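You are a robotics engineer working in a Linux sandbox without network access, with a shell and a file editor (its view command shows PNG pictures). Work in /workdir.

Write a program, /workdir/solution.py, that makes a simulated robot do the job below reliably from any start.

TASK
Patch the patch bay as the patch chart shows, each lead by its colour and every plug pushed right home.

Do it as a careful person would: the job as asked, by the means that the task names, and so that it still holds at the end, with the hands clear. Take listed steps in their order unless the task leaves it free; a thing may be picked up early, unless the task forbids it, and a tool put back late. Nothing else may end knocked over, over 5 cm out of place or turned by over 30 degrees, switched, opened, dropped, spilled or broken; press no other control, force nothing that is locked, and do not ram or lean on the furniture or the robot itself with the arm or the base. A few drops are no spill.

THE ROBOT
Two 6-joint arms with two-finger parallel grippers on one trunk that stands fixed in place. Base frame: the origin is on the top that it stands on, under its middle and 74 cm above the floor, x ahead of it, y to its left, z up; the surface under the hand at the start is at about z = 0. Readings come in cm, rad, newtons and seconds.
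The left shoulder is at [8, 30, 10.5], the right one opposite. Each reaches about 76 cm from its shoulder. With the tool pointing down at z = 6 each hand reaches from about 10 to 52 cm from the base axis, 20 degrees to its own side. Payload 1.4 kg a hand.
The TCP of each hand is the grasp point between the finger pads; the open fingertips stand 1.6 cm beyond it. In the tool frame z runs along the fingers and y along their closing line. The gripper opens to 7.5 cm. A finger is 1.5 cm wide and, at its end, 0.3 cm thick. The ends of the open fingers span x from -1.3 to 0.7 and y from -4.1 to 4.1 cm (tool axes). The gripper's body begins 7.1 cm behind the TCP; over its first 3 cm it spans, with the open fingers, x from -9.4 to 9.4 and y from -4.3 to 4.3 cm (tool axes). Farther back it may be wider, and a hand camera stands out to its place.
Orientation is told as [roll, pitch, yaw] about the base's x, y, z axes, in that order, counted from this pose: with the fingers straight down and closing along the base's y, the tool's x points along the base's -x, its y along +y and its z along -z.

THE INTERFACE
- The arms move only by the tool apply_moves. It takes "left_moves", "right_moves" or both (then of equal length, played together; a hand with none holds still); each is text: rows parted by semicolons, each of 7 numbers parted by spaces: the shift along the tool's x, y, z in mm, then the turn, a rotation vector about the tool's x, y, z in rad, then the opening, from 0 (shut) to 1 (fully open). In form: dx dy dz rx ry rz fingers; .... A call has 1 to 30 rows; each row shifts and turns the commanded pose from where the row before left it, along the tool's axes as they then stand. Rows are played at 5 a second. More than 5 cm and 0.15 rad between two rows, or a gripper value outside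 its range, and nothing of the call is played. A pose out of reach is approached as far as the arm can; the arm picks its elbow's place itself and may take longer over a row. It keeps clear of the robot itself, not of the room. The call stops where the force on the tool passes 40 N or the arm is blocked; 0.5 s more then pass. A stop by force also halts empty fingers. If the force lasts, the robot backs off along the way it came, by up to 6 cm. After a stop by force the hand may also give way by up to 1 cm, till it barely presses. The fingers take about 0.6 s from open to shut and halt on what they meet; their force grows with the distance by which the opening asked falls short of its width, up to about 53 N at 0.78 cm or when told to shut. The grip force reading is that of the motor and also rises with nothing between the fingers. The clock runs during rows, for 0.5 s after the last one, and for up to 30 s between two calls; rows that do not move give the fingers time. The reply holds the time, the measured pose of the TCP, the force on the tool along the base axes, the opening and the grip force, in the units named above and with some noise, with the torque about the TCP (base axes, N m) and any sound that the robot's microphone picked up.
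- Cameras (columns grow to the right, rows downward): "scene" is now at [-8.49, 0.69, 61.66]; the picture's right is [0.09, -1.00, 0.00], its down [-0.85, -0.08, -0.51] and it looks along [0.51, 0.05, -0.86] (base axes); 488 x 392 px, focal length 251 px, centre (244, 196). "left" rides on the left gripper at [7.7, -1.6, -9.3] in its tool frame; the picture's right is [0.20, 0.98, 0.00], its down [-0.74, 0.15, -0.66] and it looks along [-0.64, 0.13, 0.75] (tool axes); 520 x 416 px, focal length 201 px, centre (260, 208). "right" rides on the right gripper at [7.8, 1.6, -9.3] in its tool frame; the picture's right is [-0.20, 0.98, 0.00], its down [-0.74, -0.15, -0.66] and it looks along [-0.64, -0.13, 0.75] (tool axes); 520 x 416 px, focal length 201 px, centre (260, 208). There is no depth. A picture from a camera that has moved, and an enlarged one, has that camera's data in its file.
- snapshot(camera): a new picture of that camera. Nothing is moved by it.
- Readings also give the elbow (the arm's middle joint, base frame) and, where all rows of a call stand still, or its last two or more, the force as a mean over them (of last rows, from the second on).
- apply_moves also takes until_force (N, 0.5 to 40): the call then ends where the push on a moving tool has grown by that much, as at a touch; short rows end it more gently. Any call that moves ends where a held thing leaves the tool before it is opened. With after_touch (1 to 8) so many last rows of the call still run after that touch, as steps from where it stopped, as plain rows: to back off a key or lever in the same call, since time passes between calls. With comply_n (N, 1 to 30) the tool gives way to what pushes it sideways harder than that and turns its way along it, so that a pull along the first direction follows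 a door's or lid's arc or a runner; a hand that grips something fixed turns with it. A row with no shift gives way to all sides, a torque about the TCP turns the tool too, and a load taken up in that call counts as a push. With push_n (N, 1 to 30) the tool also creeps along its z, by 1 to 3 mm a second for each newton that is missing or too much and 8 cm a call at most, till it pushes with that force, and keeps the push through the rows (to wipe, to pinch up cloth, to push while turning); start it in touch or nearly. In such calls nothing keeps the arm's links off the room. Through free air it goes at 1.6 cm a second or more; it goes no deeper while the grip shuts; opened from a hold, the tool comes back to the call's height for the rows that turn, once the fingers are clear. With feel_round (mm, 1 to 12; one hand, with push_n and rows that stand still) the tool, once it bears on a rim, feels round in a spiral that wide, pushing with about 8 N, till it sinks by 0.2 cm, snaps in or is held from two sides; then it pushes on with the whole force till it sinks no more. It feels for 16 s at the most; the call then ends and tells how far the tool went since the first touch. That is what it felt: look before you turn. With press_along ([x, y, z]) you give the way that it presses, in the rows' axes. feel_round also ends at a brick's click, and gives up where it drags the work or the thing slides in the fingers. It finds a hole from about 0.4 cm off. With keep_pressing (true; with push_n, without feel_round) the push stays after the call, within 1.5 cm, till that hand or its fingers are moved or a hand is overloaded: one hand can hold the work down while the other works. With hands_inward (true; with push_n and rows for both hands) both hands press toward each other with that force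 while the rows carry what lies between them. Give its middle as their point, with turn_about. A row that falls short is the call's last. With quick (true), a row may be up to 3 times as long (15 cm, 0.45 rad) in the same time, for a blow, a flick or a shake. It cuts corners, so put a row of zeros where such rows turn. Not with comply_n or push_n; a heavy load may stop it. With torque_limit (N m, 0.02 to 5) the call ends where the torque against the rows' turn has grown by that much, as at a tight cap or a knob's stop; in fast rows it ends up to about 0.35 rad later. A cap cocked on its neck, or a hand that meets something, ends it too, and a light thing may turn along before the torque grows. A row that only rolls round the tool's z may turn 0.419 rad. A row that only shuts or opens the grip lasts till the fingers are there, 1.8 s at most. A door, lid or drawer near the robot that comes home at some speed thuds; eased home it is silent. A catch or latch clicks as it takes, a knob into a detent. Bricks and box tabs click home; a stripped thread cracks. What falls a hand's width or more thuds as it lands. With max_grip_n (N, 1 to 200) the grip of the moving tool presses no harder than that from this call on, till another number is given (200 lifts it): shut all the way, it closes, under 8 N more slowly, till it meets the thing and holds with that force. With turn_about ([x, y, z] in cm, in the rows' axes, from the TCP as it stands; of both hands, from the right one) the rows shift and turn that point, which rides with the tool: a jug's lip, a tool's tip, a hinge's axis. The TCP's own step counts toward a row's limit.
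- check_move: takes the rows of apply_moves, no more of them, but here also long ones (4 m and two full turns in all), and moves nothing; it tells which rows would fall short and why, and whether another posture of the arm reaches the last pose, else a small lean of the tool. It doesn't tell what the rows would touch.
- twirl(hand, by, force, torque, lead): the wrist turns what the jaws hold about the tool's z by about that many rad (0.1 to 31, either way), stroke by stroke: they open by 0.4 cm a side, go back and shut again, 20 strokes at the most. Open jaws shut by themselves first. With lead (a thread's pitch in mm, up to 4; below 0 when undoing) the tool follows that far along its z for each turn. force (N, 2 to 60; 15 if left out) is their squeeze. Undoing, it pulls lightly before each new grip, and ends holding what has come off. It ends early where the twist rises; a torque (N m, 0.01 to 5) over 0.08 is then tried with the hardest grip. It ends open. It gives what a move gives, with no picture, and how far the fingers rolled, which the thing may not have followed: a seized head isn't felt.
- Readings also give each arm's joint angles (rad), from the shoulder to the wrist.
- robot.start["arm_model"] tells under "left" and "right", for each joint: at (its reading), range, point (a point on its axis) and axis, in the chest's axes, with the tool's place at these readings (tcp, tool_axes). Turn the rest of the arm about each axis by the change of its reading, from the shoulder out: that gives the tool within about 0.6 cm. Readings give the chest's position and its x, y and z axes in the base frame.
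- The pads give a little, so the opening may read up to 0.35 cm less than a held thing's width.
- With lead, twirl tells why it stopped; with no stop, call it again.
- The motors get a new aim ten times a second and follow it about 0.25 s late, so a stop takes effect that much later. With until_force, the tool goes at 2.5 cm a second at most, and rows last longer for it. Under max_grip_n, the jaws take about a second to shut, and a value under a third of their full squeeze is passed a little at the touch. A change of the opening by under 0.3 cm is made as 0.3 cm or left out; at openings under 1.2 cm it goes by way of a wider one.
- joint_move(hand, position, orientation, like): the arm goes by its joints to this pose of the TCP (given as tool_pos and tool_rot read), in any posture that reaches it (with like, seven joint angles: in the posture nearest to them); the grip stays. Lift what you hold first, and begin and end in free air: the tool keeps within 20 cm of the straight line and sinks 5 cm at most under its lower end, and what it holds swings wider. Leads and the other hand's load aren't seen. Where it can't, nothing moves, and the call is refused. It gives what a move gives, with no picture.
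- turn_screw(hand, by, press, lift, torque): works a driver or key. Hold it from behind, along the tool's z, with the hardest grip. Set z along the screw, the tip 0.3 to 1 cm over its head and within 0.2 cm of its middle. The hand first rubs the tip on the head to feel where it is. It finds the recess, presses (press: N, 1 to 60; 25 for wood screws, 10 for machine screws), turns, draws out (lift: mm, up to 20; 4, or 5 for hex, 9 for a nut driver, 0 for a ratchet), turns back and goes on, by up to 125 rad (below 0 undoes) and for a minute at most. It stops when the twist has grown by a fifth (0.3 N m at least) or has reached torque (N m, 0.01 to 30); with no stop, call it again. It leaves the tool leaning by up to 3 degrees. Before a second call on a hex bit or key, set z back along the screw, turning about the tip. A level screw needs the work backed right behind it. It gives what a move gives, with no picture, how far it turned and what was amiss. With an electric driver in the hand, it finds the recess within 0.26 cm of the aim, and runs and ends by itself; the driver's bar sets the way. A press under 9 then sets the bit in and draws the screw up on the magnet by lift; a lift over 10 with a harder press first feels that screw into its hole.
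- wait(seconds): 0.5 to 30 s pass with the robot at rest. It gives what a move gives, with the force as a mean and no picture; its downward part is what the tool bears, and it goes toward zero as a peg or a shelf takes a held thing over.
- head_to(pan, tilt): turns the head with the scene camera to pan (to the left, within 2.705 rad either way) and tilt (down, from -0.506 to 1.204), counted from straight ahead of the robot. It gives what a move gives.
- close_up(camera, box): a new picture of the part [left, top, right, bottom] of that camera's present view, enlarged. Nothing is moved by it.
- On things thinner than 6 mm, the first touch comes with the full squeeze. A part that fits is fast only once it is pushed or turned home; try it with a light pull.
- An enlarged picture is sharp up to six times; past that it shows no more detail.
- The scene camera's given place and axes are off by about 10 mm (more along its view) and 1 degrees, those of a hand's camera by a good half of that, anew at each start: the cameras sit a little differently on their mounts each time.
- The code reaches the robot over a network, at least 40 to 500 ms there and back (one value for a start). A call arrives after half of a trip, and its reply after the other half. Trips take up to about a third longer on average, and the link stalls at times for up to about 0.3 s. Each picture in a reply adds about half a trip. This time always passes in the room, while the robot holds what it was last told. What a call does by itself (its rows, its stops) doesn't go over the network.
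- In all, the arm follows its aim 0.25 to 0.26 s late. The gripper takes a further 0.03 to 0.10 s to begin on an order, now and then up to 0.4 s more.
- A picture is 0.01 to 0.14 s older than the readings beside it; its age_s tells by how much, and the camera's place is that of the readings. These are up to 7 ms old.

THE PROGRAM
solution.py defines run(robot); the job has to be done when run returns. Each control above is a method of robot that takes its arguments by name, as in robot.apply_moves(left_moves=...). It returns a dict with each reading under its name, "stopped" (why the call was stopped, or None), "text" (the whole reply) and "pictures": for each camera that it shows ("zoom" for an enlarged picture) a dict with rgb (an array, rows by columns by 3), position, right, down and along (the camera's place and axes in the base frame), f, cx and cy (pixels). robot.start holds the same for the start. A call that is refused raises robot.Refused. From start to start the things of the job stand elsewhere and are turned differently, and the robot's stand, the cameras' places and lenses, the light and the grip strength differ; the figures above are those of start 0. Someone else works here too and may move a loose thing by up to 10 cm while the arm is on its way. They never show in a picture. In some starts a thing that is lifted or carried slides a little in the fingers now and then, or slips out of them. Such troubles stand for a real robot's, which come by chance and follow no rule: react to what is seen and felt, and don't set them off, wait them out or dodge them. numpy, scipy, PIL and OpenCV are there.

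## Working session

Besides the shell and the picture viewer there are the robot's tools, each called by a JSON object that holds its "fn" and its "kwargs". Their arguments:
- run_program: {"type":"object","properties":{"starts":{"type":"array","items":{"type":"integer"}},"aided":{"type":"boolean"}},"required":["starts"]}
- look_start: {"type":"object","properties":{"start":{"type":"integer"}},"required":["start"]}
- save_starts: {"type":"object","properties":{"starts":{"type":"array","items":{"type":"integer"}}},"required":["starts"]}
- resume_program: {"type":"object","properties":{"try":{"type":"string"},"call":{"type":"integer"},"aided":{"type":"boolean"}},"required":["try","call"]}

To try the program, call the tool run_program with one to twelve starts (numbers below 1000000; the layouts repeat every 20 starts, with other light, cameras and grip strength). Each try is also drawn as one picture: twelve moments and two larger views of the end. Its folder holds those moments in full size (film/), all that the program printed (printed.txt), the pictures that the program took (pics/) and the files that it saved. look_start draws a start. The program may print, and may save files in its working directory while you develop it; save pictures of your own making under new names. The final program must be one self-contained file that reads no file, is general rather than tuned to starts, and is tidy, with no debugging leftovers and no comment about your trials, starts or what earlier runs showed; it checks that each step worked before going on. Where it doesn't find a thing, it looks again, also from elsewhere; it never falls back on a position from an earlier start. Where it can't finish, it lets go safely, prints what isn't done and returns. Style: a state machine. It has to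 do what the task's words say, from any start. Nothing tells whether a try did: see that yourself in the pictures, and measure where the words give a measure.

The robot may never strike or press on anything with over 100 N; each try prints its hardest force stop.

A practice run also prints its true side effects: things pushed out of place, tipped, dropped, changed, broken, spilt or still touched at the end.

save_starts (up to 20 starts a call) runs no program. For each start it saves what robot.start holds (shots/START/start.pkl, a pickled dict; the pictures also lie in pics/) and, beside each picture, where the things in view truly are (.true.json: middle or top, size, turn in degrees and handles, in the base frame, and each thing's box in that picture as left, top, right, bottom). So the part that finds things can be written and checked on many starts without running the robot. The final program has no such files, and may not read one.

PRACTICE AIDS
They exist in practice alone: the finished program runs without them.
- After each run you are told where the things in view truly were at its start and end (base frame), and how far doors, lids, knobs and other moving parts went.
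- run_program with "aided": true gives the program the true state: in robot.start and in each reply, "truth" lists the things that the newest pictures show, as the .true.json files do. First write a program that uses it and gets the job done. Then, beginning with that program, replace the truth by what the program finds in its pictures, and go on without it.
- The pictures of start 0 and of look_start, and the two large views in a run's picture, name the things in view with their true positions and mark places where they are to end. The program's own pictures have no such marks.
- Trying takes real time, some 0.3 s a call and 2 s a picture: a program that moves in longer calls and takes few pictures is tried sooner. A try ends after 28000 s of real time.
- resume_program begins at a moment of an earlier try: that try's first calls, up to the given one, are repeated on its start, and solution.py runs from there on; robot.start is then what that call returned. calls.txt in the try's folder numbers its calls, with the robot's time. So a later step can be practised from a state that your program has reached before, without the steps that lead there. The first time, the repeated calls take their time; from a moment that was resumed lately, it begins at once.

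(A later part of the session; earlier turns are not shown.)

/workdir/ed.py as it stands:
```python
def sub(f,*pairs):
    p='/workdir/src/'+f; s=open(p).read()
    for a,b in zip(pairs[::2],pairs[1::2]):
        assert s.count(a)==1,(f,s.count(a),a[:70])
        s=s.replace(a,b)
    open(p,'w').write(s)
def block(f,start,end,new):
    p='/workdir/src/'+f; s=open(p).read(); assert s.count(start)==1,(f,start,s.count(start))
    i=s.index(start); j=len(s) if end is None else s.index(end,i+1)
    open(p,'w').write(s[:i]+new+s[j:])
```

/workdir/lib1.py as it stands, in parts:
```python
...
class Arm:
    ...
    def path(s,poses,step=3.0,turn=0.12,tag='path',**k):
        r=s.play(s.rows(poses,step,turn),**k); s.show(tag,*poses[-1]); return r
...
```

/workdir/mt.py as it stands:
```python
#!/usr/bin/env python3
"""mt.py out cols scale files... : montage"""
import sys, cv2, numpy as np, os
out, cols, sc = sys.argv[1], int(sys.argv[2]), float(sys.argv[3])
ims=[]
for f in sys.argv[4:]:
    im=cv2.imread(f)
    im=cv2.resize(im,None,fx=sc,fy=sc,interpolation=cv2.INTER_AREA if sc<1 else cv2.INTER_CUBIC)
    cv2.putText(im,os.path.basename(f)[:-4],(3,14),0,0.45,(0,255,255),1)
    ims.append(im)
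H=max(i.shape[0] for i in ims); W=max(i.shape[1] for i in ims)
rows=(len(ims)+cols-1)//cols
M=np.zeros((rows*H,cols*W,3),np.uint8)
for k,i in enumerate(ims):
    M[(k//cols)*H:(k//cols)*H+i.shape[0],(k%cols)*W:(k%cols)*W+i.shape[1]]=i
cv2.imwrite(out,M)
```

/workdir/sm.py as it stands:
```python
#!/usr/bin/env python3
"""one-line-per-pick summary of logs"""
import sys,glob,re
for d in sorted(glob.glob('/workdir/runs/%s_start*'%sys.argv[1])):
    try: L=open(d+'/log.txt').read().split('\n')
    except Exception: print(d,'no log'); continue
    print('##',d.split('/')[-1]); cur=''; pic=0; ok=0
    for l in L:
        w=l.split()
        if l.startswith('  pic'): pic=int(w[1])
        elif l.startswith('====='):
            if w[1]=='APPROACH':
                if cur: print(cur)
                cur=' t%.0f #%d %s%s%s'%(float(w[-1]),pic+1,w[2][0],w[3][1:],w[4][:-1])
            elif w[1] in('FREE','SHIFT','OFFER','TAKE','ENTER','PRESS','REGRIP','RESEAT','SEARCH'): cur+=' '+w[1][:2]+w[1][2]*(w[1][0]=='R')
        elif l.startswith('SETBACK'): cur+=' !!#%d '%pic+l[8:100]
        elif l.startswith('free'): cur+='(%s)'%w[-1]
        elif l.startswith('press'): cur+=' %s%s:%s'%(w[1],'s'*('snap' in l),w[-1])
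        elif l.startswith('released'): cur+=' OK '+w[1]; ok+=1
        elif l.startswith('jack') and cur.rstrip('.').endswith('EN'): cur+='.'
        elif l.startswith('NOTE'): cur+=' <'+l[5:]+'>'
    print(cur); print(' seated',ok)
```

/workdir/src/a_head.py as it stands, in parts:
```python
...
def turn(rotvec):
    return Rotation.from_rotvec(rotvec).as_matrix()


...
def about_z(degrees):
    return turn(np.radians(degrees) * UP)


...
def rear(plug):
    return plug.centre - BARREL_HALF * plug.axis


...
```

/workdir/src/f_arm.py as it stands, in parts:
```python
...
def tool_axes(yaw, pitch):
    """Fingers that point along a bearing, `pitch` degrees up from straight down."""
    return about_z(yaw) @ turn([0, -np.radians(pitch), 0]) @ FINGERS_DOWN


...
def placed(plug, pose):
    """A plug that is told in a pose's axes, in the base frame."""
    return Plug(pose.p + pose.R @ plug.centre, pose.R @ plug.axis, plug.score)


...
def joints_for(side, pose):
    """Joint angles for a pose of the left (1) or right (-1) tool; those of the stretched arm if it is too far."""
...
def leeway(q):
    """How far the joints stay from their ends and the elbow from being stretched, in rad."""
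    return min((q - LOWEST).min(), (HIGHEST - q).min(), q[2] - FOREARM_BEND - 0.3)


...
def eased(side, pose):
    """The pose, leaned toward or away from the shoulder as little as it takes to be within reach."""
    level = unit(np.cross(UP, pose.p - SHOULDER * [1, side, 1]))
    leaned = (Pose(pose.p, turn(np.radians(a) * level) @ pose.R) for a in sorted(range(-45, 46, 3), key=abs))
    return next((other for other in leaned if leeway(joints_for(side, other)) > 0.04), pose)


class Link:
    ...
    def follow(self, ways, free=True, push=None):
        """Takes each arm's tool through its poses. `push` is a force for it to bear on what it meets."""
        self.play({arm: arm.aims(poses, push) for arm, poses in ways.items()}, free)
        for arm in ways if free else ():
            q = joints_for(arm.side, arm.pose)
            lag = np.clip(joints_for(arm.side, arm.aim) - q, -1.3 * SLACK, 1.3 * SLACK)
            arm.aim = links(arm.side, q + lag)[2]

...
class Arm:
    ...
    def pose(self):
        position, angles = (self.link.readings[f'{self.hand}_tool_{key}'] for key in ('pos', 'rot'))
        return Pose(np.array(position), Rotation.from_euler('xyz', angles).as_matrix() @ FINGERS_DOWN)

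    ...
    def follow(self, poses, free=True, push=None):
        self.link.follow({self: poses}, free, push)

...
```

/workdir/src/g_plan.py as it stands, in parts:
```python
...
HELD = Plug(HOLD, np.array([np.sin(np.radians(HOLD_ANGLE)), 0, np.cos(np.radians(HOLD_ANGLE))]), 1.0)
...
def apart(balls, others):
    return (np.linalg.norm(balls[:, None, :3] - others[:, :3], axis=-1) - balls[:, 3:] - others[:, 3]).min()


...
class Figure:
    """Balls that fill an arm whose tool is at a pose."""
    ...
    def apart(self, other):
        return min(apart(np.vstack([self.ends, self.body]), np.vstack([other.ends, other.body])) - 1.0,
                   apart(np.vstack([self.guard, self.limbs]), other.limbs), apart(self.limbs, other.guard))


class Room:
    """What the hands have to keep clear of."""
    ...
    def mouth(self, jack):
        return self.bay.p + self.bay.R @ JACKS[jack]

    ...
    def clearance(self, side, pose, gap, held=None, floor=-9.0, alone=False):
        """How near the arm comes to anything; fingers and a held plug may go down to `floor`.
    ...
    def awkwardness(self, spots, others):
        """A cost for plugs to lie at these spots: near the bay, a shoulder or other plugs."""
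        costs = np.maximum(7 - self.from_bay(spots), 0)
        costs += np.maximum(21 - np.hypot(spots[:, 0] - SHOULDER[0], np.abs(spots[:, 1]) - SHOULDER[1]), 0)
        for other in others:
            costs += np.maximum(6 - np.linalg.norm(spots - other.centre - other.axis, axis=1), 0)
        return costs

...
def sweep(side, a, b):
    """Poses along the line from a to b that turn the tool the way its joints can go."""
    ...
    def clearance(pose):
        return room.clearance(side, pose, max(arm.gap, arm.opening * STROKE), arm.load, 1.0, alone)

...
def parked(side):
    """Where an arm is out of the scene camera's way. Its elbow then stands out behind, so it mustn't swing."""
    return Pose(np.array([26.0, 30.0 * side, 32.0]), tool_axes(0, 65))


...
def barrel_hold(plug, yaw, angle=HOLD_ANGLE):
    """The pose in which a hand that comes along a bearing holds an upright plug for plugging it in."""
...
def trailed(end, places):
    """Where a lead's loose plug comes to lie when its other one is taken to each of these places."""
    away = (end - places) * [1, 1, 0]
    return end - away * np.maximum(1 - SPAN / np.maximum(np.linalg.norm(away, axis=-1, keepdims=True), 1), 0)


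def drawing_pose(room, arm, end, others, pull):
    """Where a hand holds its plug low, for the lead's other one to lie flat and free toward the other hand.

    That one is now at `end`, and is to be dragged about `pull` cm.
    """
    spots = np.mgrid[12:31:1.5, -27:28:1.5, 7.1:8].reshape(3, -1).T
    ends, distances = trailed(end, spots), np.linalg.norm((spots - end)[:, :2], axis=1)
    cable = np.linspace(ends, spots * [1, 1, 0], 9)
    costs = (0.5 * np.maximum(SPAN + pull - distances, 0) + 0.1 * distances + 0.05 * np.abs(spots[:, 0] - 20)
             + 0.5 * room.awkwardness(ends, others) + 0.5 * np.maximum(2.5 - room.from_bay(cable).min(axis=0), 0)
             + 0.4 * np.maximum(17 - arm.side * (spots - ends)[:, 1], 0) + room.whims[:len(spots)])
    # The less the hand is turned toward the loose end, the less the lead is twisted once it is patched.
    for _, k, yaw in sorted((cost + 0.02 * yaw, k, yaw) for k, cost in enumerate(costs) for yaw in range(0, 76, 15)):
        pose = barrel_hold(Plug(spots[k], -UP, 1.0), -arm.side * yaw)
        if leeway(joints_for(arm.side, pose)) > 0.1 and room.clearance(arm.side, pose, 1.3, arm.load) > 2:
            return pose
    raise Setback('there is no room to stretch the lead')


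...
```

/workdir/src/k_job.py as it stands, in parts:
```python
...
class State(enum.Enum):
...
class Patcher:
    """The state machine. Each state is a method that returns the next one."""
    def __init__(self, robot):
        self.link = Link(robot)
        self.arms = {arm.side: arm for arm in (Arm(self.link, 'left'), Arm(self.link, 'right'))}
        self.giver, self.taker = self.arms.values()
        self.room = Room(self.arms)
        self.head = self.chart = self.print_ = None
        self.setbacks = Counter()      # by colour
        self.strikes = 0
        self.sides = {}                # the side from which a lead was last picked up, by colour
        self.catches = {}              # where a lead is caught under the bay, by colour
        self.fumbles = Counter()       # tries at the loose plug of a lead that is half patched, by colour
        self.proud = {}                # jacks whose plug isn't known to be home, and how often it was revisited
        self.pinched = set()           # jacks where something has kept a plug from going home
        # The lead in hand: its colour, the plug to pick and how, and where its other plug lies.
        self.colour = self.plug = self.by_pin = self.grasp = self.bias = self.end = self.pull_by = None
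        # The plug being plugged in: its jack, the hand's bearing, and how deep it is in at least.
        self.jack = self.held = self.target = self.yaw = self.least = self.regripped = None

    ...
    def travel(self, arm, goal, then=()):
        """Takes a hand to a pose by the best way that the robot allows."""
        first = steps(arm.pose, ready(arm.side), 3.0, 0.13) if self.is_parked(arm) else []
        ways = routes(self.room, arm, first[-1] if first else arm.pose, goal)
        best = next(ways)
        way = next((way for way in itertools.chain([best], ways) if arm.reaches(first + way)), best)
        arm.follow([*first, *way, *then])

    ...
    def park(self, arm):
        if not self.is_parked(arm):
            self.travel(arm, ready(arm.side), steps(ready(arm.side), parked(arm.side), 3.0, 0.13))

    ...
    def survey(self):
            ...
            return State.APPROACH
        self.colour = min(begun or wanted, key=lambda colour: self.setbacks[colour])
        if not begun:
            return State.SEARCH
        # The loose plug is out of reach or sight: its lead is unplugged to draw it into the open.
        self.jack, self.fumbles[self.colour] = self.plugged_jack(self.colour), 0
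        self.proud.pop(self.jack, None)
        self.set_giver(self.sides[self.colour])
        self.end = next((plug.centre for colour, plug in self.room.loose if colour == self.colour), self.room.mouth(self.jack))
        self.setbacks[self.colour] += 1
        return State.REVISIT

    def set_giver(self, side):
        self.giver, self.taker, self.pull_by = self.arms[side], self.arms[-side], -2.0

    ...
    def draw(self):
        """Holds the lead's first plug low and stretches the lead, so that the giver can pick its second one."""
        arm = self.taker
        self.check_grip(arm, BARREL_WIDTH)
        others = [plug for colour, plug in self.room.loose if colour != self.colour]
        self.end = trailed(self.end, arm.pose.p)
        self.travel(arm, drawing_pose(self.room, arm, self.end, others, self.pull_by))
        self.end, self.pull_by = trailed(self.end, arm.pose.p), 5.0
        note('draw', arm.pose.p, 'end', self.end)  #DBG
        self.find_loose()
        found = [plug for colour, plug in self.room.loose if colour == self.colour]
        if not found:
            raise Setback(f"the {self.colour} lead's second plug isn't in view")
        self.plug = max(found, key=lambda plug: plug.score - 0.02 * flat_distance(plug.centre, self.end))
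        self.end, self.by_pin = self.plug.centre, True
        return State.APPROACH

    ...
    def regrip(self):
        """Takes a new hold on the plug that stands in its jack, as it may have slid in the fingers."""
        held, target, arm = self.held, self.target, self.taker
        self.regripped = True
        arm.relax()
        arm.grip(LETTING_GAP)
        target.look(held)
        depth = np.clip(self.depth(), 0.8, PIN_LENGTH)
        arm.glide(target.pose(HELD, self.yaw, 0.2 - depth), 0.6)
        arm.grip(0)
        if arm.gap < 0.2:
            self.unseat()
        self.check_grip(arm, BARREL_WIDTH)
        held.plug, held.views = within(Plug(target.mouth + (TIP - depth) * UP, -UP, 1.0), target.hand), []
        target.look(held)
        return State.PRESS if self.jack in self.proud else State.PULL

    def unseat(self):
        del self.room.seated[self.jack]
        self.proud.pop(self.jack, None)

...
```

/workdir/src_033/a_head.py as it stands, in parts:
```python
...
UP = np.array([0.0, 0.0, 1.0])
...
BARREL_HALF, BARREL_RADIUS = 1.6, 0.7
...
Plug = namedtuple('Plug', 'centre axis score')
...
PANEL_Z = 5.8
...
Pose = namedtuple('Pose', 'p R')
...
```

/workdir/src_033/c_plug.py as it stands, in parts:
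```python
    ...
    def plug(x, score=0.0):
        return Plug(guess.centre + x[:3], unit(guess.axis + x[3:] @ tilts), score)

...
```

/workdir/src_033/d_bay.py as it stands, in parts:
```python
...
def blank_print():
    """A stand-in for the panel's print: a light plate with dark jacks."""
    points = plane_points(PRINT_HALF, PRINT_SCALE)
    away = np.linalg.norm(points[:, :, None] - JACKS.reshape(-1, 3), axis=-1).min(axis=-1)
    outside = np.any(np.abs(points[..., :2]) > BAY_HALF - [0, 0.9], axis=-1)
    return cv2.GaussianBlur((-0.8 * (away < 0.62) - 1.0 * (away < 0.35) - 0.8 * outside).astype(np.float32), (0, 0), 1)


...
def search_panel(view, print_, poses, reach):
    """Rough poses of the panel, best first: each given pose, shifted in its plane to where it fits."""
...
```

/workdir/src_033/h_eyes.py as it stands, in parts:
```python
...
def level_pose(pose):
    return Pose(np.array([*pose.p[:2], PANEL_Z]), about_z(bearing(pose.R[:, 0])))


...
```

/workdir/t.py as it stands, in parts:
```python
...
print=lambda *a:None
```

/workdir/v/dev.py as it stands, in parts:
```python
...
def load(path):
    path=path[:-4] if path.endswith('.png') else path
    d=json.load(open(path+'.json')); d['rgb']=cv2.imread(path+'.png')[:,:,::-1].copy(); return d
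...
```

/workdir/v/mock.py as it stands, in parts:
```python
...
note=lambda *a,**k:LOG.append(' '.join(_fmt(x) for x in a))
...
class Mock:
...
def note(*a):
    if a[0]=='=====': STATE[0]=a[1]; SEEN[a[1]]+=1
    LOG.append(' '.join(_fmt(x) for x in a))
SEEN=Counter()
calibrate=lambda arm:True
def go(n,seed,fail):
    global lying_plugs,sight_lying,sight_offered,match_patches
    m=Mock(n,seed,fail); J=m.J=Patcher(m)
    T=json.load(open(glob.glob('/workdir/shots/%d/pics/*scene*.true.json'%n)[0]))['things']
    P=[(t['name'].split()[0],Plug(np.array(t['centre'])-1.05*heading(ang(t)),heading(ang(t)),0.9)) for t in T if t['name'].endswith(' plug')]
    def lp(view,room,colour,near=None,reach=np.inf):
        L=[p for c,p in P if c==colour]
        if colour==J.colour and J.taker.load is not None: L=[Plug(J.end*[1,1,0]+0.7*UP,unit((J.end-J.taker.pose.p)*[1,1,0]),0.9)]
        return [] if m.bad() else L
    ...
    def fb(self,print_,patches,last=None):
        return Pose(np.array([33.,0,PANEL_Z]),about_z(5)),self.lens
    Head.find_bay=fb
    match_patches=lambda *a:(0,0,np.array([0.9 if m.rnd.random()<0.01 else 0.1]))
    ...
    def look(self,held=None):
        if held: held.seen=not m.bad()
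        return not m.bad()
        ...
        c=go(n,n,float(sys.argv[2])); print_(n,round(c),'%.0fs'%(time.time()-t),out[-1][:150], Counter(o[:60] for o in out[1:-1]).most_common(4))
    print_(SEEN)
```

```bash
cd /workdir && python3 - <<'EOF'
p='/workdir/v/mock.py'; s=open(p).read()
s=s.replace("""        return Pose(np.array([33.,0,PANEL_Z]),about_z(5)),self.lens
""","""        f='/workdir/v/bay%d.pkl'%n
        if not os.path.exists(f):
            poses = [Pose(np.array([32, 0, PANEL_Z]), about_z(a)) for a in range(-45, 46, 3)]
            pickle.dump(tuple(level_pose(search_panel(self.look(), blank_print(), poses, 16)[0])),open(f,'wb'))
        return Pose(*pickle.load(open(f,'rb'))),self.lens
""")
s=s.replace("calibrate=lambda arm:True\n","""calibrate=lambda arm:True
_in_step=in_step
STAT=[]
def in_step(ways):
    w=_in_step(ways); (a,pa),(b,pb)=w.items()
    ap=min(Figure(a.side,x,1.3,a.load).apart(Figure(b.side,y,1.3,b.load)) for x,y in zip(pa,pb))
    sp=max(np.linalg.norm(rear(placed(a.load,x))-rear(placed(b.load,y))) for x,y in zip(pa,pb))
    note('instep',len(pa),ap,sp); STAT.append((ap,sp)); return w
""")
s=s.replace("    print_(SEEN)","    print_(SEEN); print_(np.percentile(STAT,[0,5,50,95,100],axis=0).T)")
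open(p,'w').write(s)
EOF
timeout 570 python3 v/mock.py "range(20)" 0.0; grep -h draw /tmp/mock{0,2,3,4}.log
```

```text
0 1278 28s Not done: red in back jack 1, red in front jack 3 [('APPROACH: the white plug lies where the left hand cannot tak', 5), ('The blue plug has come out of its jack.', 2), ('The white plug has come out of its jack.', 1)]
1 1022 24s Not done: green in back jack 5, green in front jack 2 []
2 703 13s All leads are patched. [('The yellow plug has come out of its jack.', 2)]
3 595 13s All leads are patched. []
4 561 10s All leads are patched. []
5 1718 60s Not done: yellow in back jack 3, yellow in front jack 5, green in back jack 5, green in front jack 2 [('The red plug has come out of its jack.', 3), ('The blue plug has come out of its jack.', 1)]
6 1597 36s Not done: red in back jack 1, red in front jack 3, white in front jack 4 [('APPROACH: the white plug lies where the left hand cannot tak', 10), ('APPROACH: the blue plug lies where the left hand cannot take', 9), ('The white plug has come out of its jack.', 2), ('The yellow plug has come out of its jack.', 1)]
7 953 41s Not done: red in back jack 1, red in front jack 3, yellow in back jack 3, yellow in front jack 5, green in back jack 5, green in front jack 2, white i [('OFFER: there is no room to hand the plug over', 37), ('SEARCH: no white plug is in view and within reach', 14), ('APPROACH: the yellow plug lies where the left hand cannot ta', 3), ("DRAW: the yellow lead's second plug isn't in view", 2)]
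8 1455 27s Not done: red in back jack 1, red in front jack 3 [('APPROACH: the green plug lies where the right hand cannot ta', 5), ('The green plug has come out of its jack.', 2), ('The blue plug has come out of its jack.', 2), ('The yellow plug has come out of its jack.', 2)]
9 1427 31s Not done: red in back jack 1, red in front jack 3, green in back jack 5 [('APPROACH: the green plug lies where the right hand cannot ta', 9), ('APPROACH: the blue plug lies where the left hand cannot take', 3), ('The green plug has come out of its jack.', 2)]
10 985 18s Not done: white in back jack 6, white in front jack 4 [('SEARCH: no white plug is in view and within reach', 14), ('APPROACH: the yellow plug lies where the right hand cannot t', 2), ('APPROACH: the red plug lies where the left hand cannot take ', 1), ('The red plug has come out of its jack.', 1)]
11 1186 33s Not done: white in back jack 6, white in front jack 4 [('APPROACH: the green plug lies where the right hand cannot ta', 5), ('The blue plug has come out of its jack.', 1), ('The red plug has come out of its jack.', 1)]
12 1498 33s Not done: red in back jack 1, red in front jack 3, white in back jack 6, white in front jack 4 [('SEARCH: no white plug is in view and within reach', 14), ('APPROACH: the green plug lies where the right hand cannot ta', 5), ('The green plug has come out of its jack.', 1)]
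13 565 9s All leads are patched. [('APPROACH: the red plug lies where the left hand cannot take ', 2)]
14 727 13s All leads are patched. [('APPROACH: the white plug lies where the left hand cannot tak', 5), ('APPROACH: the yellow plug lies where the right hand cannot t', 1), ('The white plug has come out of its jack.', 1)]
15 580 12s All leads are patched. []
16 998 28s Not done: white in back jack 6, white in front jack 4 [('APPROACH: the red plug lies where the left hand cannot take ', 1)]
17 1403 36s Not done: blue in back jack 2, blue in front jack 1, white in back jack 6, white in front jack 4 [('SEARCH: no white plug is in view and within reach', 14), ('APPROACH: the yellow plug lies where the right hand cannot t', 2), ('The green plug has come out of its jack.', 2)]
18 1230 26s Not done: white in back jack 6, white in front jack 4 [('The yellow plug has come out of its jack.', 2), ('The blue plug has come out of its jack.', 1), ('The green plug has come out of its jack.', 1)]
19 887 20s Not done: white in back jack 6, white in front jack 4 [('SEARCH: no white plug is in view and within reach', 14)]
Counter({'APPROACH': 625, 'SURVEY': 575, 'PICK': 557, 'SHIFT': 349, 'OFFER': 237, 'AIM': 205, 'ENTER': 205, 'PRESS': 205, 'RELEASE': 205, 'TAKE': 200, 'RECOVER': 177, 'DRAW': 156, 'SEARCH': 70, 'SET_UP': 20, 'FREE': 14, 'REVISIT': 14, 'REGRIP': 14, 'PULL': 14})
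[[ 1.72  4.88  9.62 12.34 12.64]
 [16.43 18.   20.34 23.8  32.  ]]
draw [20.74 -0.15  7.43] end [25.43 21.76  0.7 ]
draw [19.17 12.36  7.78] end [ 17.78 -11.6    0.7 ]
draw [20.8  -6.11  7.62] end [ 28.36 -27.15   0.7 ]
draw [20.8   6.11  7.62] end [29.58 26.77  0.7 ]
draw [ 26.42 -27.07   7.65] end [40.75 -9.5   5.8 ]
draw [ 20.95 -27.1    7.74] end [ 38.89 -11.16   0.7 ]
draw [ 20.87 -27.2    7.87] end [ 38.8  -11.24   0.7 ]
draw [ 20.95 -27.1    7.74] end [ 38.8  -11.24   0.7 ]
draw [ 20.87 -27.2    7.87] end [ 38.8  -11.24   0.7 ]
draw [23.82  3.11  7.64] end [29.05 23.92  0.7 ]
draw [20.75 -0.14  7.43] end [30.21 20.53  0.7 ]
draw [22.29 16.56  7.8 ] end [17.64 -5.19  0.7 ]
draw [20.8  -6.11  7.62] end [ 36.47 -23.09   0.7 ]
draw [19.29  7.6   7.61] end [35.72 23.64  0.7 ]
draw [19.29  7.6   7.61] end [33.72 24.91  0.7 ]
draw [ 20.62 -10.9    7.24] end [22.23 12.91  0.7 ]
draw [20.63  9.39  7.23] end [ 20.94 -14.6    0.7 ]
draw [20.8  -6.11  7.62] end [ 24.71 -27.87   0.7 ]
draw [20.8   6.11  7.62] end [25.77 27.71  0.7 ]
draw [19.29  7.6   7.61] end [34.54 24.42  0.7 ]
draw [20.63 -6.43  7.21] end [21.94 15.96  0.7 ]
draw [23.6   1.08  7.1 ] end [40.68 17.95  0.7 ]
draw [20.62  9.41  7.34] end [ 20.34 -14.58   0.7 ]
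draw [19.3  -6.11  7.63] end [ 23.93 -28.03   0.7 ]
draw [23.58 -4.92  7.16] end [24.13 19.08  0.7 ]
```

```bash
cd /workdir && cat > /tmp/e2.py <<'EOF'
import sys; sys.path.insert(0,'/workdir')
from ed import *
sub('k_job.py',
"self.bias = self.end = self.pull_by = None","self.bias = self.end = self.draws = None",
'''        self.end = next((plug.centre for colour, plug in self.room.loose if colour == self.colour), self.room.mouth(self.jack))
''','',
"self.giver, self.taker, self.pull_by = self.arms[side], self.arms[-side], -2.0","self.giver, self.taker, self.draws = self.arms[side], self.arms[-side], 0",
'''        self.end = trailed(self.end, arm.pose.p)
        self.travel(arm, drawing_pose(self.room, arm, self.end, others, self.pull_by))
        self.end, self.pull_by = trailed(self.end, arm.pose.p), 5.0
''','''        self.draws += 1
        if self.end is None or self.draws % 3 == 0:
            arm.follow(hoisting_way(arm))
            self.end = arm.pose.p * [1, 1, 0] + BARREL_RADIUS * UP
        self.end = trailed(self.end, arm.pose.p)
        self.travel(arm, drawing_pose(self.room, arm, self.end, others, 5.0 if self.draws > 1 else -2.0))
        self.end = trailed(self.end, arm.pose.p)
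''',
'''        self.unseat()
        arm.load = held.plug
''','''        self.unseat()
        arm.load, self.end = held.plug, None
''')
sub('g_plan.py',
'''def drawing_pose(''','''def hoisting_way(arm):
    """Poses that lift a lead by one plug till it hangs free, and let it down in front of the bay."""
    x, y, _ = arm.pose.p
    places = [(np.clip(x, 20, 32), np.clip(y, -12, 12), 33), (18, -10 * arm.side, 33), (18, -10 * arm.side, 20)]
    stops = [arm.pose] + [eased(arm.side, Pose(np.array(place, float), tool_axes(-60 * arm.side, 60))) for place in places]
    return [pose for a, b in zip(stops, stops[1:]) for pose in sweep(arm.side, a, b)] + stops[-1:] * 3


def drawing_pose(''',
"+ 0.5 * room.awkwardness(ends, others) + 0.5 *","+ 0.7 * room.awkwardness(ends, others) + 0.5 *")
EOF
python3 /tmp/e2.py; cat > v/t21.py <<'EOF'
exec(open('/workdir/v/dev.py').read())
class A: pass
for side in (1,-1):
    a=A(); a.side=side; o=A(); o.side=-side; o.pose=parked(-side); o.gap=2.5; o.load=None
    room=Room({side:a,-side:o}); room.edges=[(42,0),(-90,0)]; room.board=Pose(np.array([57.,0,13.5]),turn([0,.45,0])); room.bay=Pose(np.array([33.,0,5.8]),np.eye(3))
    for p in ([35,10,13],[35,-10,13],[40,0,13],[20,20*side,7],[20,0,7]):
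        a.pose=barrel_hold(Plug(np.array(p,float),-UP,1),-15*side)
        w=hoisting_way(a)
        print(side,p,len(w),round(min(leeway(joints_for(side,x)) for x in w),2),round(min(room.clearance(side,x,1.3,HELD) for x in w),1))
EOF
python3 v/t21.py; timeout 300 python3 v/mock.py "[1,2,3,4,13,15]" 0.1
```

```text
1 [35, 10, 13] 27 0.6 2.2
1 [35, -10, 13] 23 0.4 2.6
1 [40, 0, 13] 24 0.6 2.6
1 [20, 20, 7] 26 0.47 -5.5
1 [20, 0, 7] 22 0.67 -0.7
-1 [35, 10, 13] 23 0.4 2.6
-1 [35, -10, 13] 27 0.6 2.6
-1 [40, 0, 13] 24 0.6 2.6
-1 [20, -20, 7] 26 0.47 2.6
-1 [20, 0, 7] 22 0.67 1.1
1 1606 33s Not done: green in back jack 5, green in front jack 2 [("PICK: the green plug isn't under the hand", 6), ('TAKE: a move was cut short: the force', 4), ('The red plug has come out of its jack.', 3), ('The yellow plug has come out of its jack.', 3)]
2 757 19s All leads are patched. [('TAKE: a move was cut short: the force', 2), ("PICK: the yellow plug isn't under the hand", 1), ("APPROACH: the green plug isn't where it was seen", 1), ('OFFER: a move was cut short: the force', 1)]
3 738 16s All leads are patched. [("TAKE: the left hand doesn't get round the yellow plug", 1), ('TAKE: a move was cut short: the force', 1), ("DRAW: the white lead's second plug isn't in view", 1), ('PICK: a move was cut short: the force', 1)]
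4 691 14s All leads are patched. [("PICK: the yellow plug isn't under the hand", 1), ("TAKE: the right hand doesn't get round the blue plug", 1), ('TAKE: a move was cut short: the force', 1), ("PICK: the white plug isn't under the hand", 1)]
13 660 12s All leads are patched. [("PICK: the yellow plug isn't under the hand", 2), ('DRAW: a move was cut short: the force', 1), ('APPROACH: the red plug lies where the left hand cannot take ', 1)]
15 689 14s All leads are patched. [('OFFER: a move was cut short: the force', 2), ("PICK: the red plug isn't under the hand", 1), ('AIM: a move was cut short: the force', 1), ('ENTER: a move was cut short: the force', 1)]
Counter({'APPROACH': 110, 'PICK': 107, 'SURVEY': 82, 'OFFER': 80, 'TAKE': 77, 'AIM': 69, 'ENTER': 67, 'PRESS': 66, 'RELEASE': 66, 'RECOVER': 46, 'DRAW': 39, 'SHIFT': 22, 'FREE': 7, 'SET_UP': 6, 'REVISIT': 1})
[[ 5.45  6.83 10.42 12.21 12.32]
 [18.02 18.19 19.93 23.4  23.92]]
```

```bash
cd /workdir && cat > /tmp/e3.py <<'EOF'
import sys; sys.path.insert(0,'/workdir')
from ed import *
sub('k_job.py','''            arm.follow(hoisting_way(arm))
''','''            for pose in hoisting_stops(arm):
                self.travel(arm, pose)
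''')
block('g_plan.py','def hoisting_way(','def drawing_pose(','''def hoisting_stops(arm):
    """Poses that lift a lead by one plug till it hangs free, and let it down in front of the bay."""
    x, y, _ = arm.pose.p
    stops = [(np.clip(x, 26, 32), np.clip(y, -12, 12), 33, 20), (18, -10 * arm.side, 33, 60), (18, -10 * arm.side, 20, 60)]
    return [eased(arm.side, Pose(np.array(place, float), tool_axes(-yaw * arm.side, 55))) for *place, yaw in stops]


''')
EOF
python3 /tmp/e3.py; sed -i 's/w=hoisting_way(a)/a.gap=1.3; a.opening=0; a.load=HELD; st=[a.pose]+hoisting_stops(a); w=[x for u,v in zip(st,st[1:]) for x in next(routes(room,a,u,v))]/' v/t21.py; python3 v/t21.py
cat > t.py <<'EOF'
_survey=Patcher.survey
def _s(self):
    if len(self.room.seated)>=10 and not self.proud: return _survey(self)
    if sum(self.setbacks.values())>=LIMIT or self.link.readings['clock']>CLOCK:
        for arm in self.arms.values(): self.park(arm)
        return State.DONE
    return _survey(self)
Patcher.survey=_s
_recover=Patcher.recover
def _r(self):
    if sum(self.setbacks.values())>=LIMIT or self.link.readings['clock']>CLOCK: return State.DONE
    return _recover(self)
Patcher.recover=_r
LIMIT,CLOCK=5,400
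print=lambda *a:None
EOF
python3 - <<'EOF'
p='/workdir/sm.py'; s=open(p).read()
s=s.replace("'RESEAT','SEARCH'): cur+=' '+w[1][:2]+w[1][2]*(w[1][0]=='R')","'REVISIT','SEARCH','DRAW','PULL','AIM'): cur+=' '+w[1][:2]+w[1][2]*(w[1][0]=='R')")
s=s.replace("cur=' t%.0f #%d %s%s%s'%(float(w[-1]),pic+1,w[2][0],w[3][1:],w[4][:-1])","cur=' t%.0f #%d %s'%(float(w[-1]),pic+1,w[2])")
s=s.replace("        elif l.startswith('SETBACK')","            if w[1]=='ENTER': cur=cur[:-3]+'%s%s#%d EN'%(w[3][1:],w[4][:-1],pic+1)\n        elif l.startswith('SETBACK')")
open(p,'w').write(s)
EOF
./build.sh t.py
```

```text
1 [35, 10, 13] 23 0.5 2.6
1 [35, -10, 13] 21 0.04 2.6
1 [40, 0, 13] 21 0.44 2.6
1 [20, 20, 7] 26 0.37 -5.0
1 [20, 0, 7] 23 0.33 1.2
-1 [35, 10, 13] 21 0.04 2.6
-1 [35, -10, 13] 23 0.5 2.6
-1 [40, 0, 13] 21 0.44 2.6
-1 [20, -20, 7] 25 0.37 2.6
-1 [20, 0, 7] 23 0.33 1.2
```

{"fn": "run_program", "kwargs": {"starts": [41,44,49,54]}}

```text
start 41: the program ran to its end; ended at 414 s after 281 calls; force stops 1, the hardest at 40 N; side effects: none; picture: runs/034_start41/film.png
truly, at the start (base frame, cm): red lead middle [49.3, 16.9, 0.3]; red plug middle [38.4, 20.9, 0.7], turned -99.0 degrees; red plug middle [37.7, 16.5, 0.7], turned -99.0 degrees; blue lead middle [35.7, 20.7, 0.3]; blue plug middle [24.4, 23.4, 0.7], turned -92.0 degrees; blue plug middle [24.3, 19.0, 0.7], turned -92.0 degrees; yellow lead middle [44.9, -23.4, 0.3]; yellow plug middle [34.0, -21.5, 0.7], turned -69.0 degrees; yellow plug middle [35.5, -25.6, 0.7], turned -69.0 degrees; green lead middle [39.1, -36.0, 0.3]; green plug middle [28.8, -30.7, 0.7], turned -106.0 degrees; green plug middle [27.6, -34.9, 0.7], turned -106.0 degrees; white lead middle [51.6, 33.1, 0.3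]; white plug middle [40.1, 34.3, 0.7], turned -85.0 degrees; white plug middle [40.5, 29.9, 0.7], turned -85.0 degrees; tailpiece middle [43.1, -44.0, 0.7], turned -90.0 degrees
truly, at the end (base frame, cm): red lead middle [41.1, 2.3, 9.7]; red plug middle [41.2, 6.5, 6.4], turned 25.0 degrees; red plug middle [35.3, -0.9, 6.4], turned 87.0 degrees; blue lead middle [35.6, 20.8, 0.3]; blue plug middle [24.3, 23.4, 0.7], turned -88.0 degrees; blue plug middle [24.1, 18.9, 0.7], turned -95.0 degrees; yellow lead middle [41.2, -6.3, 9.5]; yellow plug middle [40.2, -1.5, 6.4], turned 47.0 degrees; yellow plug middle [34.3, -8.8, 6.4], turned 41.0 degrees; green lead middle [39.1, -36.0, 0.3]; green plug middle [28.8, -30.7, 0.7], turned -106.0 degrees; green plug middle [27.6, -34.9, 0.7], turned -106.0 degrees; white lead middle [51.6, 33.1, 0.3]; white plug middle [40.1, 34.3, 0.7], turned -85.0 degrees; white plug middle [40.5, 29.9, 0.7], turned -85.0 degrees; guitar bridge middle [30.5, -44.0, 0.7], turned -90.0 degrees

start 44: the program ran to its end; ended at 284 s after 164 calls; force stops 0; side effects: pb blue b is still touched; pb blue lead is still touched; picture: runs/034_start44/film.png
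truly, at the start (base frame, cm): red lead middle [51.0, 15.5, 4.2]; red plug middle [42.3, 20.6, 0.7], turned -103.0 degrees; red plug middle [40.5, 14.9, 0.7], turned -93.0 degrees; blue lead middle [32.4, 17.4, 0.5]; blue plug middle [20.9, 17.7, 0.7], turned -83.0 degrees; blue plug middle [21.2, 14.8, 0.7], turned -86.0 degrees; yellow lead middle [28.1, -18.5, 0.3]; yellow plug middle [17.0, -21.9, 0.7], turned -62.0 degrees; yellow plug middle [19.1, -25.8, 0.7], turned -62.0 degrees; green lead middle [34.5, -36.9, 0.3]; green plug middle [23.4, -33.6, 0.7], turned -96.0 degrees; green plug middle [22.9, -37.9, 0.7], turned -96.0 degrees; white lead middle [33.1, 22.5, 0.3]; white plug middle [23.7, 29.3, 0.7], turned -115.0 degrees; white plug middle [21.8, 25.4, 0.7], turned -114.0 degrees; tailpiece middle [43.1, -44.0, 0.7], turned -90.0 degrees
truly, at the end (base frame, cm): red lead middle [51.0, 15.5, 4.2]; red plug middle [42.3, 20.6, 0.7], turned -103.0 degrees; red plug middle [40.5, 14.9, 0.7], turned -93.0 degrees; blue lead middle [23.9, -8.2, 13.7]; blue plug middle [21.3, 0.3, 1.5], turned 154.0 degrees; blue plug middle [17.7, -5.0, 15.8], turned 175.0 degrees; yellow lead middle [23.4, -14.1, 1.3]; yellow plug middle [18.3, -2.7, 0.7], turned -72.0 degrees; yellow plug middle [27.2, -31.6, 0.7], turned -9.0 degrees; green lead middle [34.4, -37.2, 0.3]; green plug middle [23.2, -35.4, 0.7], turned -90.0 degrees; green plug middle [22.9, -37.9, 0.7], turned -96.0 degrees; white lead middle [33.1, 22.5, 0.3]; white plug middle [23.7, 29.3, 0.7], turned -115.0 degrees; white plug middle [21.8, 25.4, 0.7], turned -114.0 degrees; patch bay middle [32.2, -4.3, 3.0], turned -108.0 degrees

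start 49: the program ran to its end; ended at 407 s after 333 calls; force stops 0; side effects: pb yellow b is still touched; picture: runs/034_start49/film.png
truly, at the start (base frame, cm): red lead middle [34.7, 25.9, 0.3]; red plug middle [23.6, 29.3, 0.7], turned -96.0 degrees; red plug middle [23.1, 24.9, 0.7], turned -96.0 degrees; blue lead middle [44.9, 32.6, 0.3]; blue plug middle [34.7, 38.1, 0.7], turned -107.0 degrees; blue plug middle [33.4, 33.9, 0.7], turned -107.0 degrees; yellow lead middle [33.5, -14.5, 0.3]; yellow plug middle [22.3, -11.2, 0.7], turned -96.0 degrees; yellow plug middle [21.9, -15.6, 0.7], turned -96.0 degrees; green lead middle [47.1, -22.3, 0.3]; green plug middle [35.7, -21.2, 0.7], turned -68.0 degrees; green plug middle [37.3, -25.3, 0.7], turned -68.0 degrees; white lead middle [40.2, 46.4, 0.3]; white plug middle [28.8, 48.9, 0.7], turned -91.0 degrees; white plug middle [28.7, 44.5, 0.7], turned -91.0 degrees; tailpiece middle [43.1, -34.0, 0.7], turned -90.0 degrees
truly, at the end (base frame, cm): red lead middle [34.7, 25.9, 0.3]; red plug middle [23.6, 29.3, 0.7], turned -96.0 degrees; red plug middle [23.1, 24.9, 0.7], turned -96.0 degrees; blue lead middle [44.9, 32.6, 0.3]; blue plug middle [34.7, 38.1, 0.7], turned -107.0 degrees; blue plug middle [33.4, 33.9, 0.7], turned -107.0 degrees; yellow lead middle [30.0, 4.6, 11.4]; yellow plug middle [32.2, 9.6, 6.4], turned 73.0 degrees; yellow plug middle [22.3, 0.7, 13.7], turned 39.0 degrees; green lead middle [47.1, -22.3, 0.3]; green plug middle [35.7, -21.2, 0.7], turned -68.0 degrees; green plug middle [37.3, -25.3, 0.7], turned -68.0 degrees; white lead middle [40.2, 46.4, 0.3]; white plug middle [28.8, 48.9, 0.7], turned -91.0 degrees; white plug middle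 [28.7, 44.5, 0.7], turned -91.0 degrees; patch bay middle [30.3, 7.1, 3.0], turned -78.0 degrees

start 54: the program ran to its end; ended at 323 s after 243 calls; force stops 0; side effects: pb yellow a is still touched; pb yellow lead is still touched; picture: runs/034_start54/film.png
truly, at the start (base frame, cm): red lead middle [41.0, 25.0, 0.3]; red plug middle [29.4, 23.8, 0.7], turned -73.0 degrees; red plug middle [30.7, 19.6, 0.7], turned -73.0 degrees; blue lead middle [28.9, 28.0, 0.3]; blue plug middle [17.3, 27.2, 0.7], turned -75.0 degrees; blue plug middle [18.4, 22.9, 0.7], turned -75.0 degrees; yellow lead middle [43.4, -22.9, 0.3]; yellow plug middle [32.6, -18.6, 0.7], turned -101.0 degrees; yellow plug middle [31.8, -22.9, 0.7], turned -100.0 degrees; green lead middle [32.4, -27.8, 0.3]; green plug middle [20.8, -28.8, 0.7], turned -74.0 degrees; green plug middle [22.0, -33.1, 0.7], turned -74.0 degrees; white lead middle [36.2, 39.1, 0.3]; white plug middle [25.3, 43.3, 0.7], turned -100.0 degrees; white plug middle [24.6, 38.9, 0.7], turned -100.0 degrees; tailpiece middle [43.1, -39.0, 0.7], turned -90.0 degrees
truly, at the end (base frame, cm): red lead middle [35.5, 6.7, 9.7]; red plug middle [32.4, 10.3, 6.4], turned 85.0 degrees; blue lead middle [28.9, 28.0, 0.3]; blue plug middle [17.3, 27.2, 0.7], turned -75.0 degrees; blue plug middle [18.4, 23.0, 0.7], turned -75.0 degrees; yellow lead middle [27.9, -2.6, 8.8]; yellow plug middle [21.4, -1.2, 6.0], turned 70.0 degrees; yellow plug middle [19.0, -9.4, 1.7], turned -23.0 degrees; green lead middle [32.4, -27.8, 0.3]; green plug middle [20.8, -28.8, 0.7], turned -74.0 degrees; green plug middle [22.0, -33.1, 0.7], turned -74.0 degrees; white plug middle [24.6, 38.9, 0.7],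 turned -100.0 degrees; patch bay middle [32.8, 0.0, 3.0], turned -74.0 degrees; guitar bridge middle [30.5, -39.0, 0.7], turned -90.0 degrees; pickup ring middle [30.5, -45.3, 0.5], turned -90.0 degrees; tailpiece middle [43.1, -39.0, 0.7], turned -90.0 degrees
```

```bash
cd /workdir; python3 sm.py 034 | cut -c1-400
```

```text
## 034_start41
 t14 #6 yellow FR(0.03) SH
 t55 #11 yellow OF TA DR !!#18 DRAW the yellow lead's second plug isn't in view DR
 t117 #21 yellow AI02#26 EN... PR 14:2.08 18s:3.01 OK 2.50 OF TA AI14#38 EN... PR 14:2.07 18s:3.08 OK 3.12
 t216 #46 red OF TA DR !!#54 DRAW the red lead's second plug isn't in view DR !!#56 DRAW the red lead's second plug isn't in view DR
 t294 #59 red !!#58 APPROACH a move was cut short: out of reach DR
 t318 #61 red AI12#66 EN... PR 14s:3.01 OK 2.71 OF TA AI00#78 EN... PR 14:1.88 18s:3.05 OK 2.53
 seated 4
## 034_start44
 t15 #6 yellow FR(1.36) SH
 t59 #11 yellow FR(0.35) SH
 t96 #16 yellow OF SH
 t142 #21 yellow FR(0.08) SH
 t182 #26 blue OF TA !!#30 TAKE the right hand doesn't get round the blue plug OF TA !!#33 TAKE the right hand doesn't get round the blue plug OF TA !!#36 TAKE the right hand doesn't get round the blue plug
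 seated 0
## 034_start49
 t12 #6 yellow OF TA DR
 t68 #15 yellow AI02#21 EN.......... PR 14:2.06 18s:3.01 OK 2.83 OF TA <gap 2.24> !!#49 TAKE the left hand doesn't get round the yellow plug OF TA <gap 2.11> !!#64 TAKE the left hand doesn't get round the yellow plug OF TA !!#79 TAKE the left hand doesn't get round the yellow plug OF TA !!#94 TAKE the left hand doesn't get round the yellow plug OF TA !!#109 TAKE the left hand doesn't get round the
 seated 1
## 034_start54
 t13 #6 red OF TA DR !!#13 DRAW the red lead's second plug isn't in view DR !!#15 DRAW the red lead's second plug isn't in view DR
 t102 #18 red !!#17 APPROACH a move was cut short: out of reach DR
 t128 #20 red !!#21 PICK a move was cut short: out of reach <recover back_off a move was cut short: out of reach> <recover back_off a move was cut short: out of reach> DR
 t156 #24 red AI12#29 EN... PR 14:1.99 18s:3.05 OK 2.53 OF TA AI00#42 EN.............. PR 14:2.06 18s:3.02 OK 2.38
 t276 #64 yellow OF TA DR !!#71 DRAW the yellow lead's second plug isn't in view
 seated 2
```

```bash
cd /workdir && rm -f v/a.png && python3 mt.py v/a.png 3 1.0 runs/034_start41/m017*.jpg runs/034_start41/m018*.jpg runs/034_start41/m020*.jpg runs/034_start41/m053*.jpg runs/034_start41/m055*.jpg runs/034_start41/m057*.jpg runs/034_start54/m012*.jpg runs/034_start54/m014*.jpg runs/034_start54/m016*.jpg; grep -E "draw|loose|meeting" runs/034_start41/log.txt runs/034_start54/log.txt | cut -c1-260
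```

```text
runs/034_start41/log.txt:loose ((r (38.70 16.20 0.70) 172 0.96) (r (39.30 20.60 0.70) 172 0.95) (b (25.40 23.30 0.70) 180 0.89) (b (25.20 18.90 0.70) 180 0.87) (y (34.80 -21.00 0.70) -158 0.89) (y (36.30 -25.20 0.70) -158 0.83) (g (29.70 -31.10 0.70) 165 0.90)
runs/034_start41/log.txt:loose ((r (38.70 16.20 0.70) 172 0.96) (r (39.30 20.60 0.70) 172 0.94) (b (25.40 23.30 0.70) 180 0.90) (b (25.20 18.90 0.70) 180 0.87) (y (28.40 -18.50 0.70) 172 0.82) (y (27.60 -24.00 0.70) -173 0.82) (g (29.70 -31.10 0.70) 165 0.90) 
runs/034_start41/log.txt:meeting [24.  0. 12.] -85
runs/034_start41/log.txt:draw [20.73 -1.53  7.63] end [ 27.34 -22.29   0.7 ]
runs/034_start41/log.txt:loose ((b (25.40 23.30 0.70) 180 0.89) (b (25.20 18.90 0.70) 180 0.89) (g (29.70 -31.10 0.70) 165 0.90) (g (28.40 -35.30 0.70) 165 0.90) (w (30.50 -4.50 6.50) 98 0.51) (w (28.30 2.50 0.70) -173 0.50))
runs/034_start41/log.txt:draw [14.94  4.35  7.96] end [ 25.07 -17.41   0.7 ]
runs/034_start41/log.txt:loose ((r (39.50 20.60 0.70) 172 0.80) (r (39.10 16.30 0.70) 172 0.66) (y (22.50 -6.80 0.70) -83 0.84) (g (29.70 -31.10 0.70) 165 0.90) (g (28.40 -35.30 0.70) 165 0.90) (w (41.10 34.20 0.70) -173 0.58) (w (41.60 29.90 0.70) -173 0.54))
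runs/034_start41/log.txt:meeting [26.  6. 12.] -85
runs/034_start41/log.txt:loose ((r (38.70 16.20 0.70) 172 0.96) (r (39.30 20.60 0.70) 172 0.95) (b (25.40 23.30 0.70) 180 0.89) (b (25.20 18.90 0.70) 180 0.86) (g (28.40 -35.30 0.70) 165 0.90) (g (29.70 -31.10 0.70) 165 0.90) (w (41.60 29.90 0.70) -173 0.77) (
runs/034_start41/log.txt:meeting [24.  0. 12.] 85
runs/034_start41/log.txt:draw [21.11  2.23  8.67] end [37.97 18.6   0.7 ]
runs/034_start41/log.txt:loose ((b (25.40 23.40 0.70) 180 0.90) (b (25.30 18.80 0.70) 172 0.82) (g (28.40 -35.30 0.70) 165 0.63) (g (29.50 -31.00 0.70) 165 0.58) (w (41.30 29.80 0.70) -173 0.77) (w (41.10 34.20 0.70) -173 0.75))
runs/034_start41/log.txt:draw [20.95  0.47  8.71] end [37.37 17.97  0.7 ]
runs/034_start41/log.txt:loose ((b (25.40 23.40 0.70) 180 0.91) (b (25.30 18.80 0.70) 172 0.82) (g (28.40 -35.30 0.70) 165 0.63) (w (41.10 29.80 0.70) -173 0.79) (w (41.10 34.20 0.70) -173 0.75))
runs/034_start41/log.txt:draw [ 19.56 -19.03   8.09] end [18.12  4.93  0.7 ]
runs/034_start41/log.txt:loose ((r (19.40 -5.00 0.70) 105 0.95) (b (25.40 23.40 0.70) 180 0.90) (b (25.30 18.80 0.70) 172 0.82) (w (41.10 29.80 0.70) -173 0.77) (w (40.80 34.20 0.70) -173 0.75))
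runs/034_start41/log.txt:draw [ 29.73 -26.98   7.32] end [19.56 -5.24  0.7 ]
runs/034_start41/log.txt:loose ((r (21.90 -13.80 0.70) 128 0.97) (b (25.40 23.40 0.70) 180 0.91) (b (25.30 18.80 0.70) 172 0.82) (g (29.50 -31.00 0.70) 165 0.82) (g (28.40 -35.20 0.70) 165 0.82) (w (41.10 29.80 0.70) -173 0.79) (w (41.10 34.20 0.70) -173 0.75)
runs/034_start41/log.txt:meeting [24.  0. 12.] 85
runs/034_start54/log.txt:loose ((r (31.70 20.00 0.70) -165 0.92) (r (30.20 24.20 0.70) -165 0.91) (b (19.10 23.30 0.70) -165 0.89) (b (18.10 27.70 0.70) -165 0.83) (y (32.10 -23.10 0.70) 165 0.80) (y (33.10 -18.80 0.70) 172 0.65) (g (21.20 -28.40 0.70) -165 0.
runs/034_start54/log.txt:meeting [20.  3. 12.] 85
runs/034_start54/log.txt:draw [14.92  7.81  7.97] end [30.21 24.13  0.7 ]
runs/034_start54/log.txt:loose ((b (18.10 27.70 0.70) -165 0.82) (w (25.40 38.80 0.70) 172 0.79) (w (26.20 43.10 0.70) 172 0.79))
runs/034_start54/log.txt:draw [15.06  0.27  8.1 ] end [27.92 20.53  0.7 ]
runs/034_start54/log.txt:loose ((b (19.10 23.40 0.70) -165 0.89) (b (18.10 27.70 0.70) -165 0.85) (y (44.60 -39.00 0.70) -173 0.45) (y (41.00 -39.00 0.70) 172 0.42) (w (26.20 43.10 0.70) 172 0.80) (w (25.50 38.80 0.70) 172 0.77))
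runs/034_start54/log.txt:draw [ 19.44 -19.06   7.86] end [18.19  4.91  0.7 ]
runs/034_start54/log.txt:loose ((r (18.50 -6.10 0.70) 112 0.94) (b (19.10 23.40 0.70) -165 0.90) (b (18.10 27.50 0.70) -165 0.85) (y (33.30 -18.80 0.70) 172 0.64) (y (45.10 -39.00 0.70) 7 0.45) (w (26.20 43.10 0.70) 172 0.81) (w (25.50 38.90 0.70) 165 0.77))
runs/034_start54/log.txt:draw [ 29.78 -26.96   7.59] end [18.53 -6.06  0.7 ]
runs/034_start54/log.txt:loose ((r (20.60 -12.50 0.70) 135 0.97) (b (19.10 23.40 0.70) -165 0.91) (b (18.10 27.70 0.70) -165 0.83) (y (32.80 -23.10 0.70) 165 0.85) (y (33.10 -18.80 0.70) 165 0.65) (g (21.20 -28.40 0.70) -165 0.66) (w (26.20 43.10 0.70) 172 0.8
runs/034_start54/log.txt:draw [ 30.06 -26.95   8.48] end [ 20.62 -12.55   0.7 ]
runs/034_start54/log.txt:loose ((r (21.30 -13.40 0.70) 142 0.92) (b (19.10 23.40 0.70) -165 0.91) (b (18.10 27.70 0.70) -165 0.85) (y (32.60 -23.10 0.70) 165 0.84) (y (33.10 -18.80 0.70) 165 0.65) (g (21.30 -28.50 0.70) -165 0.92) (w (26.20 43.10 0.70) 172 0.8
runs/034_start54/log.txt:meeting [16.  0. 12.] 73
runs/034_start54/log.txt:loose ((b (19.10 23.40 0.70) -165 0.90) (b (18.10 27.70 0.70) -165 0.85) (y (32.80 -23.10 0.70) 165 0.89) (y (33.10 -18.80 0.70) 165 0.66) (g (21.20 -28.40 0.70) -165 0.93) (g (22.60 -32.70 0.70) -165 0.88) (w (25.50 38.80 0.70) 172 0.
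runs/034_start54/log.txt:meeting [22.  0. 12.] -85
runs/034_start54/log.txt:draw [21.05 -1.83  7.91] end [ 31.91 -21.2    0.7 ]
runs/034_start54/log.txt:loose ((b (19.10 23.40 0.70) -165 0.91) (b (18.10 27.50 0.70) -165 0.88) (g (21.20 -28.40 0.70) -165 0.93) (g (22.60 -32.70 0.70) -165 0.90) (w (25.50 38.80 0.70) 172 0.73) (w (24.80 4.50 6.50) -75 0.48))
```

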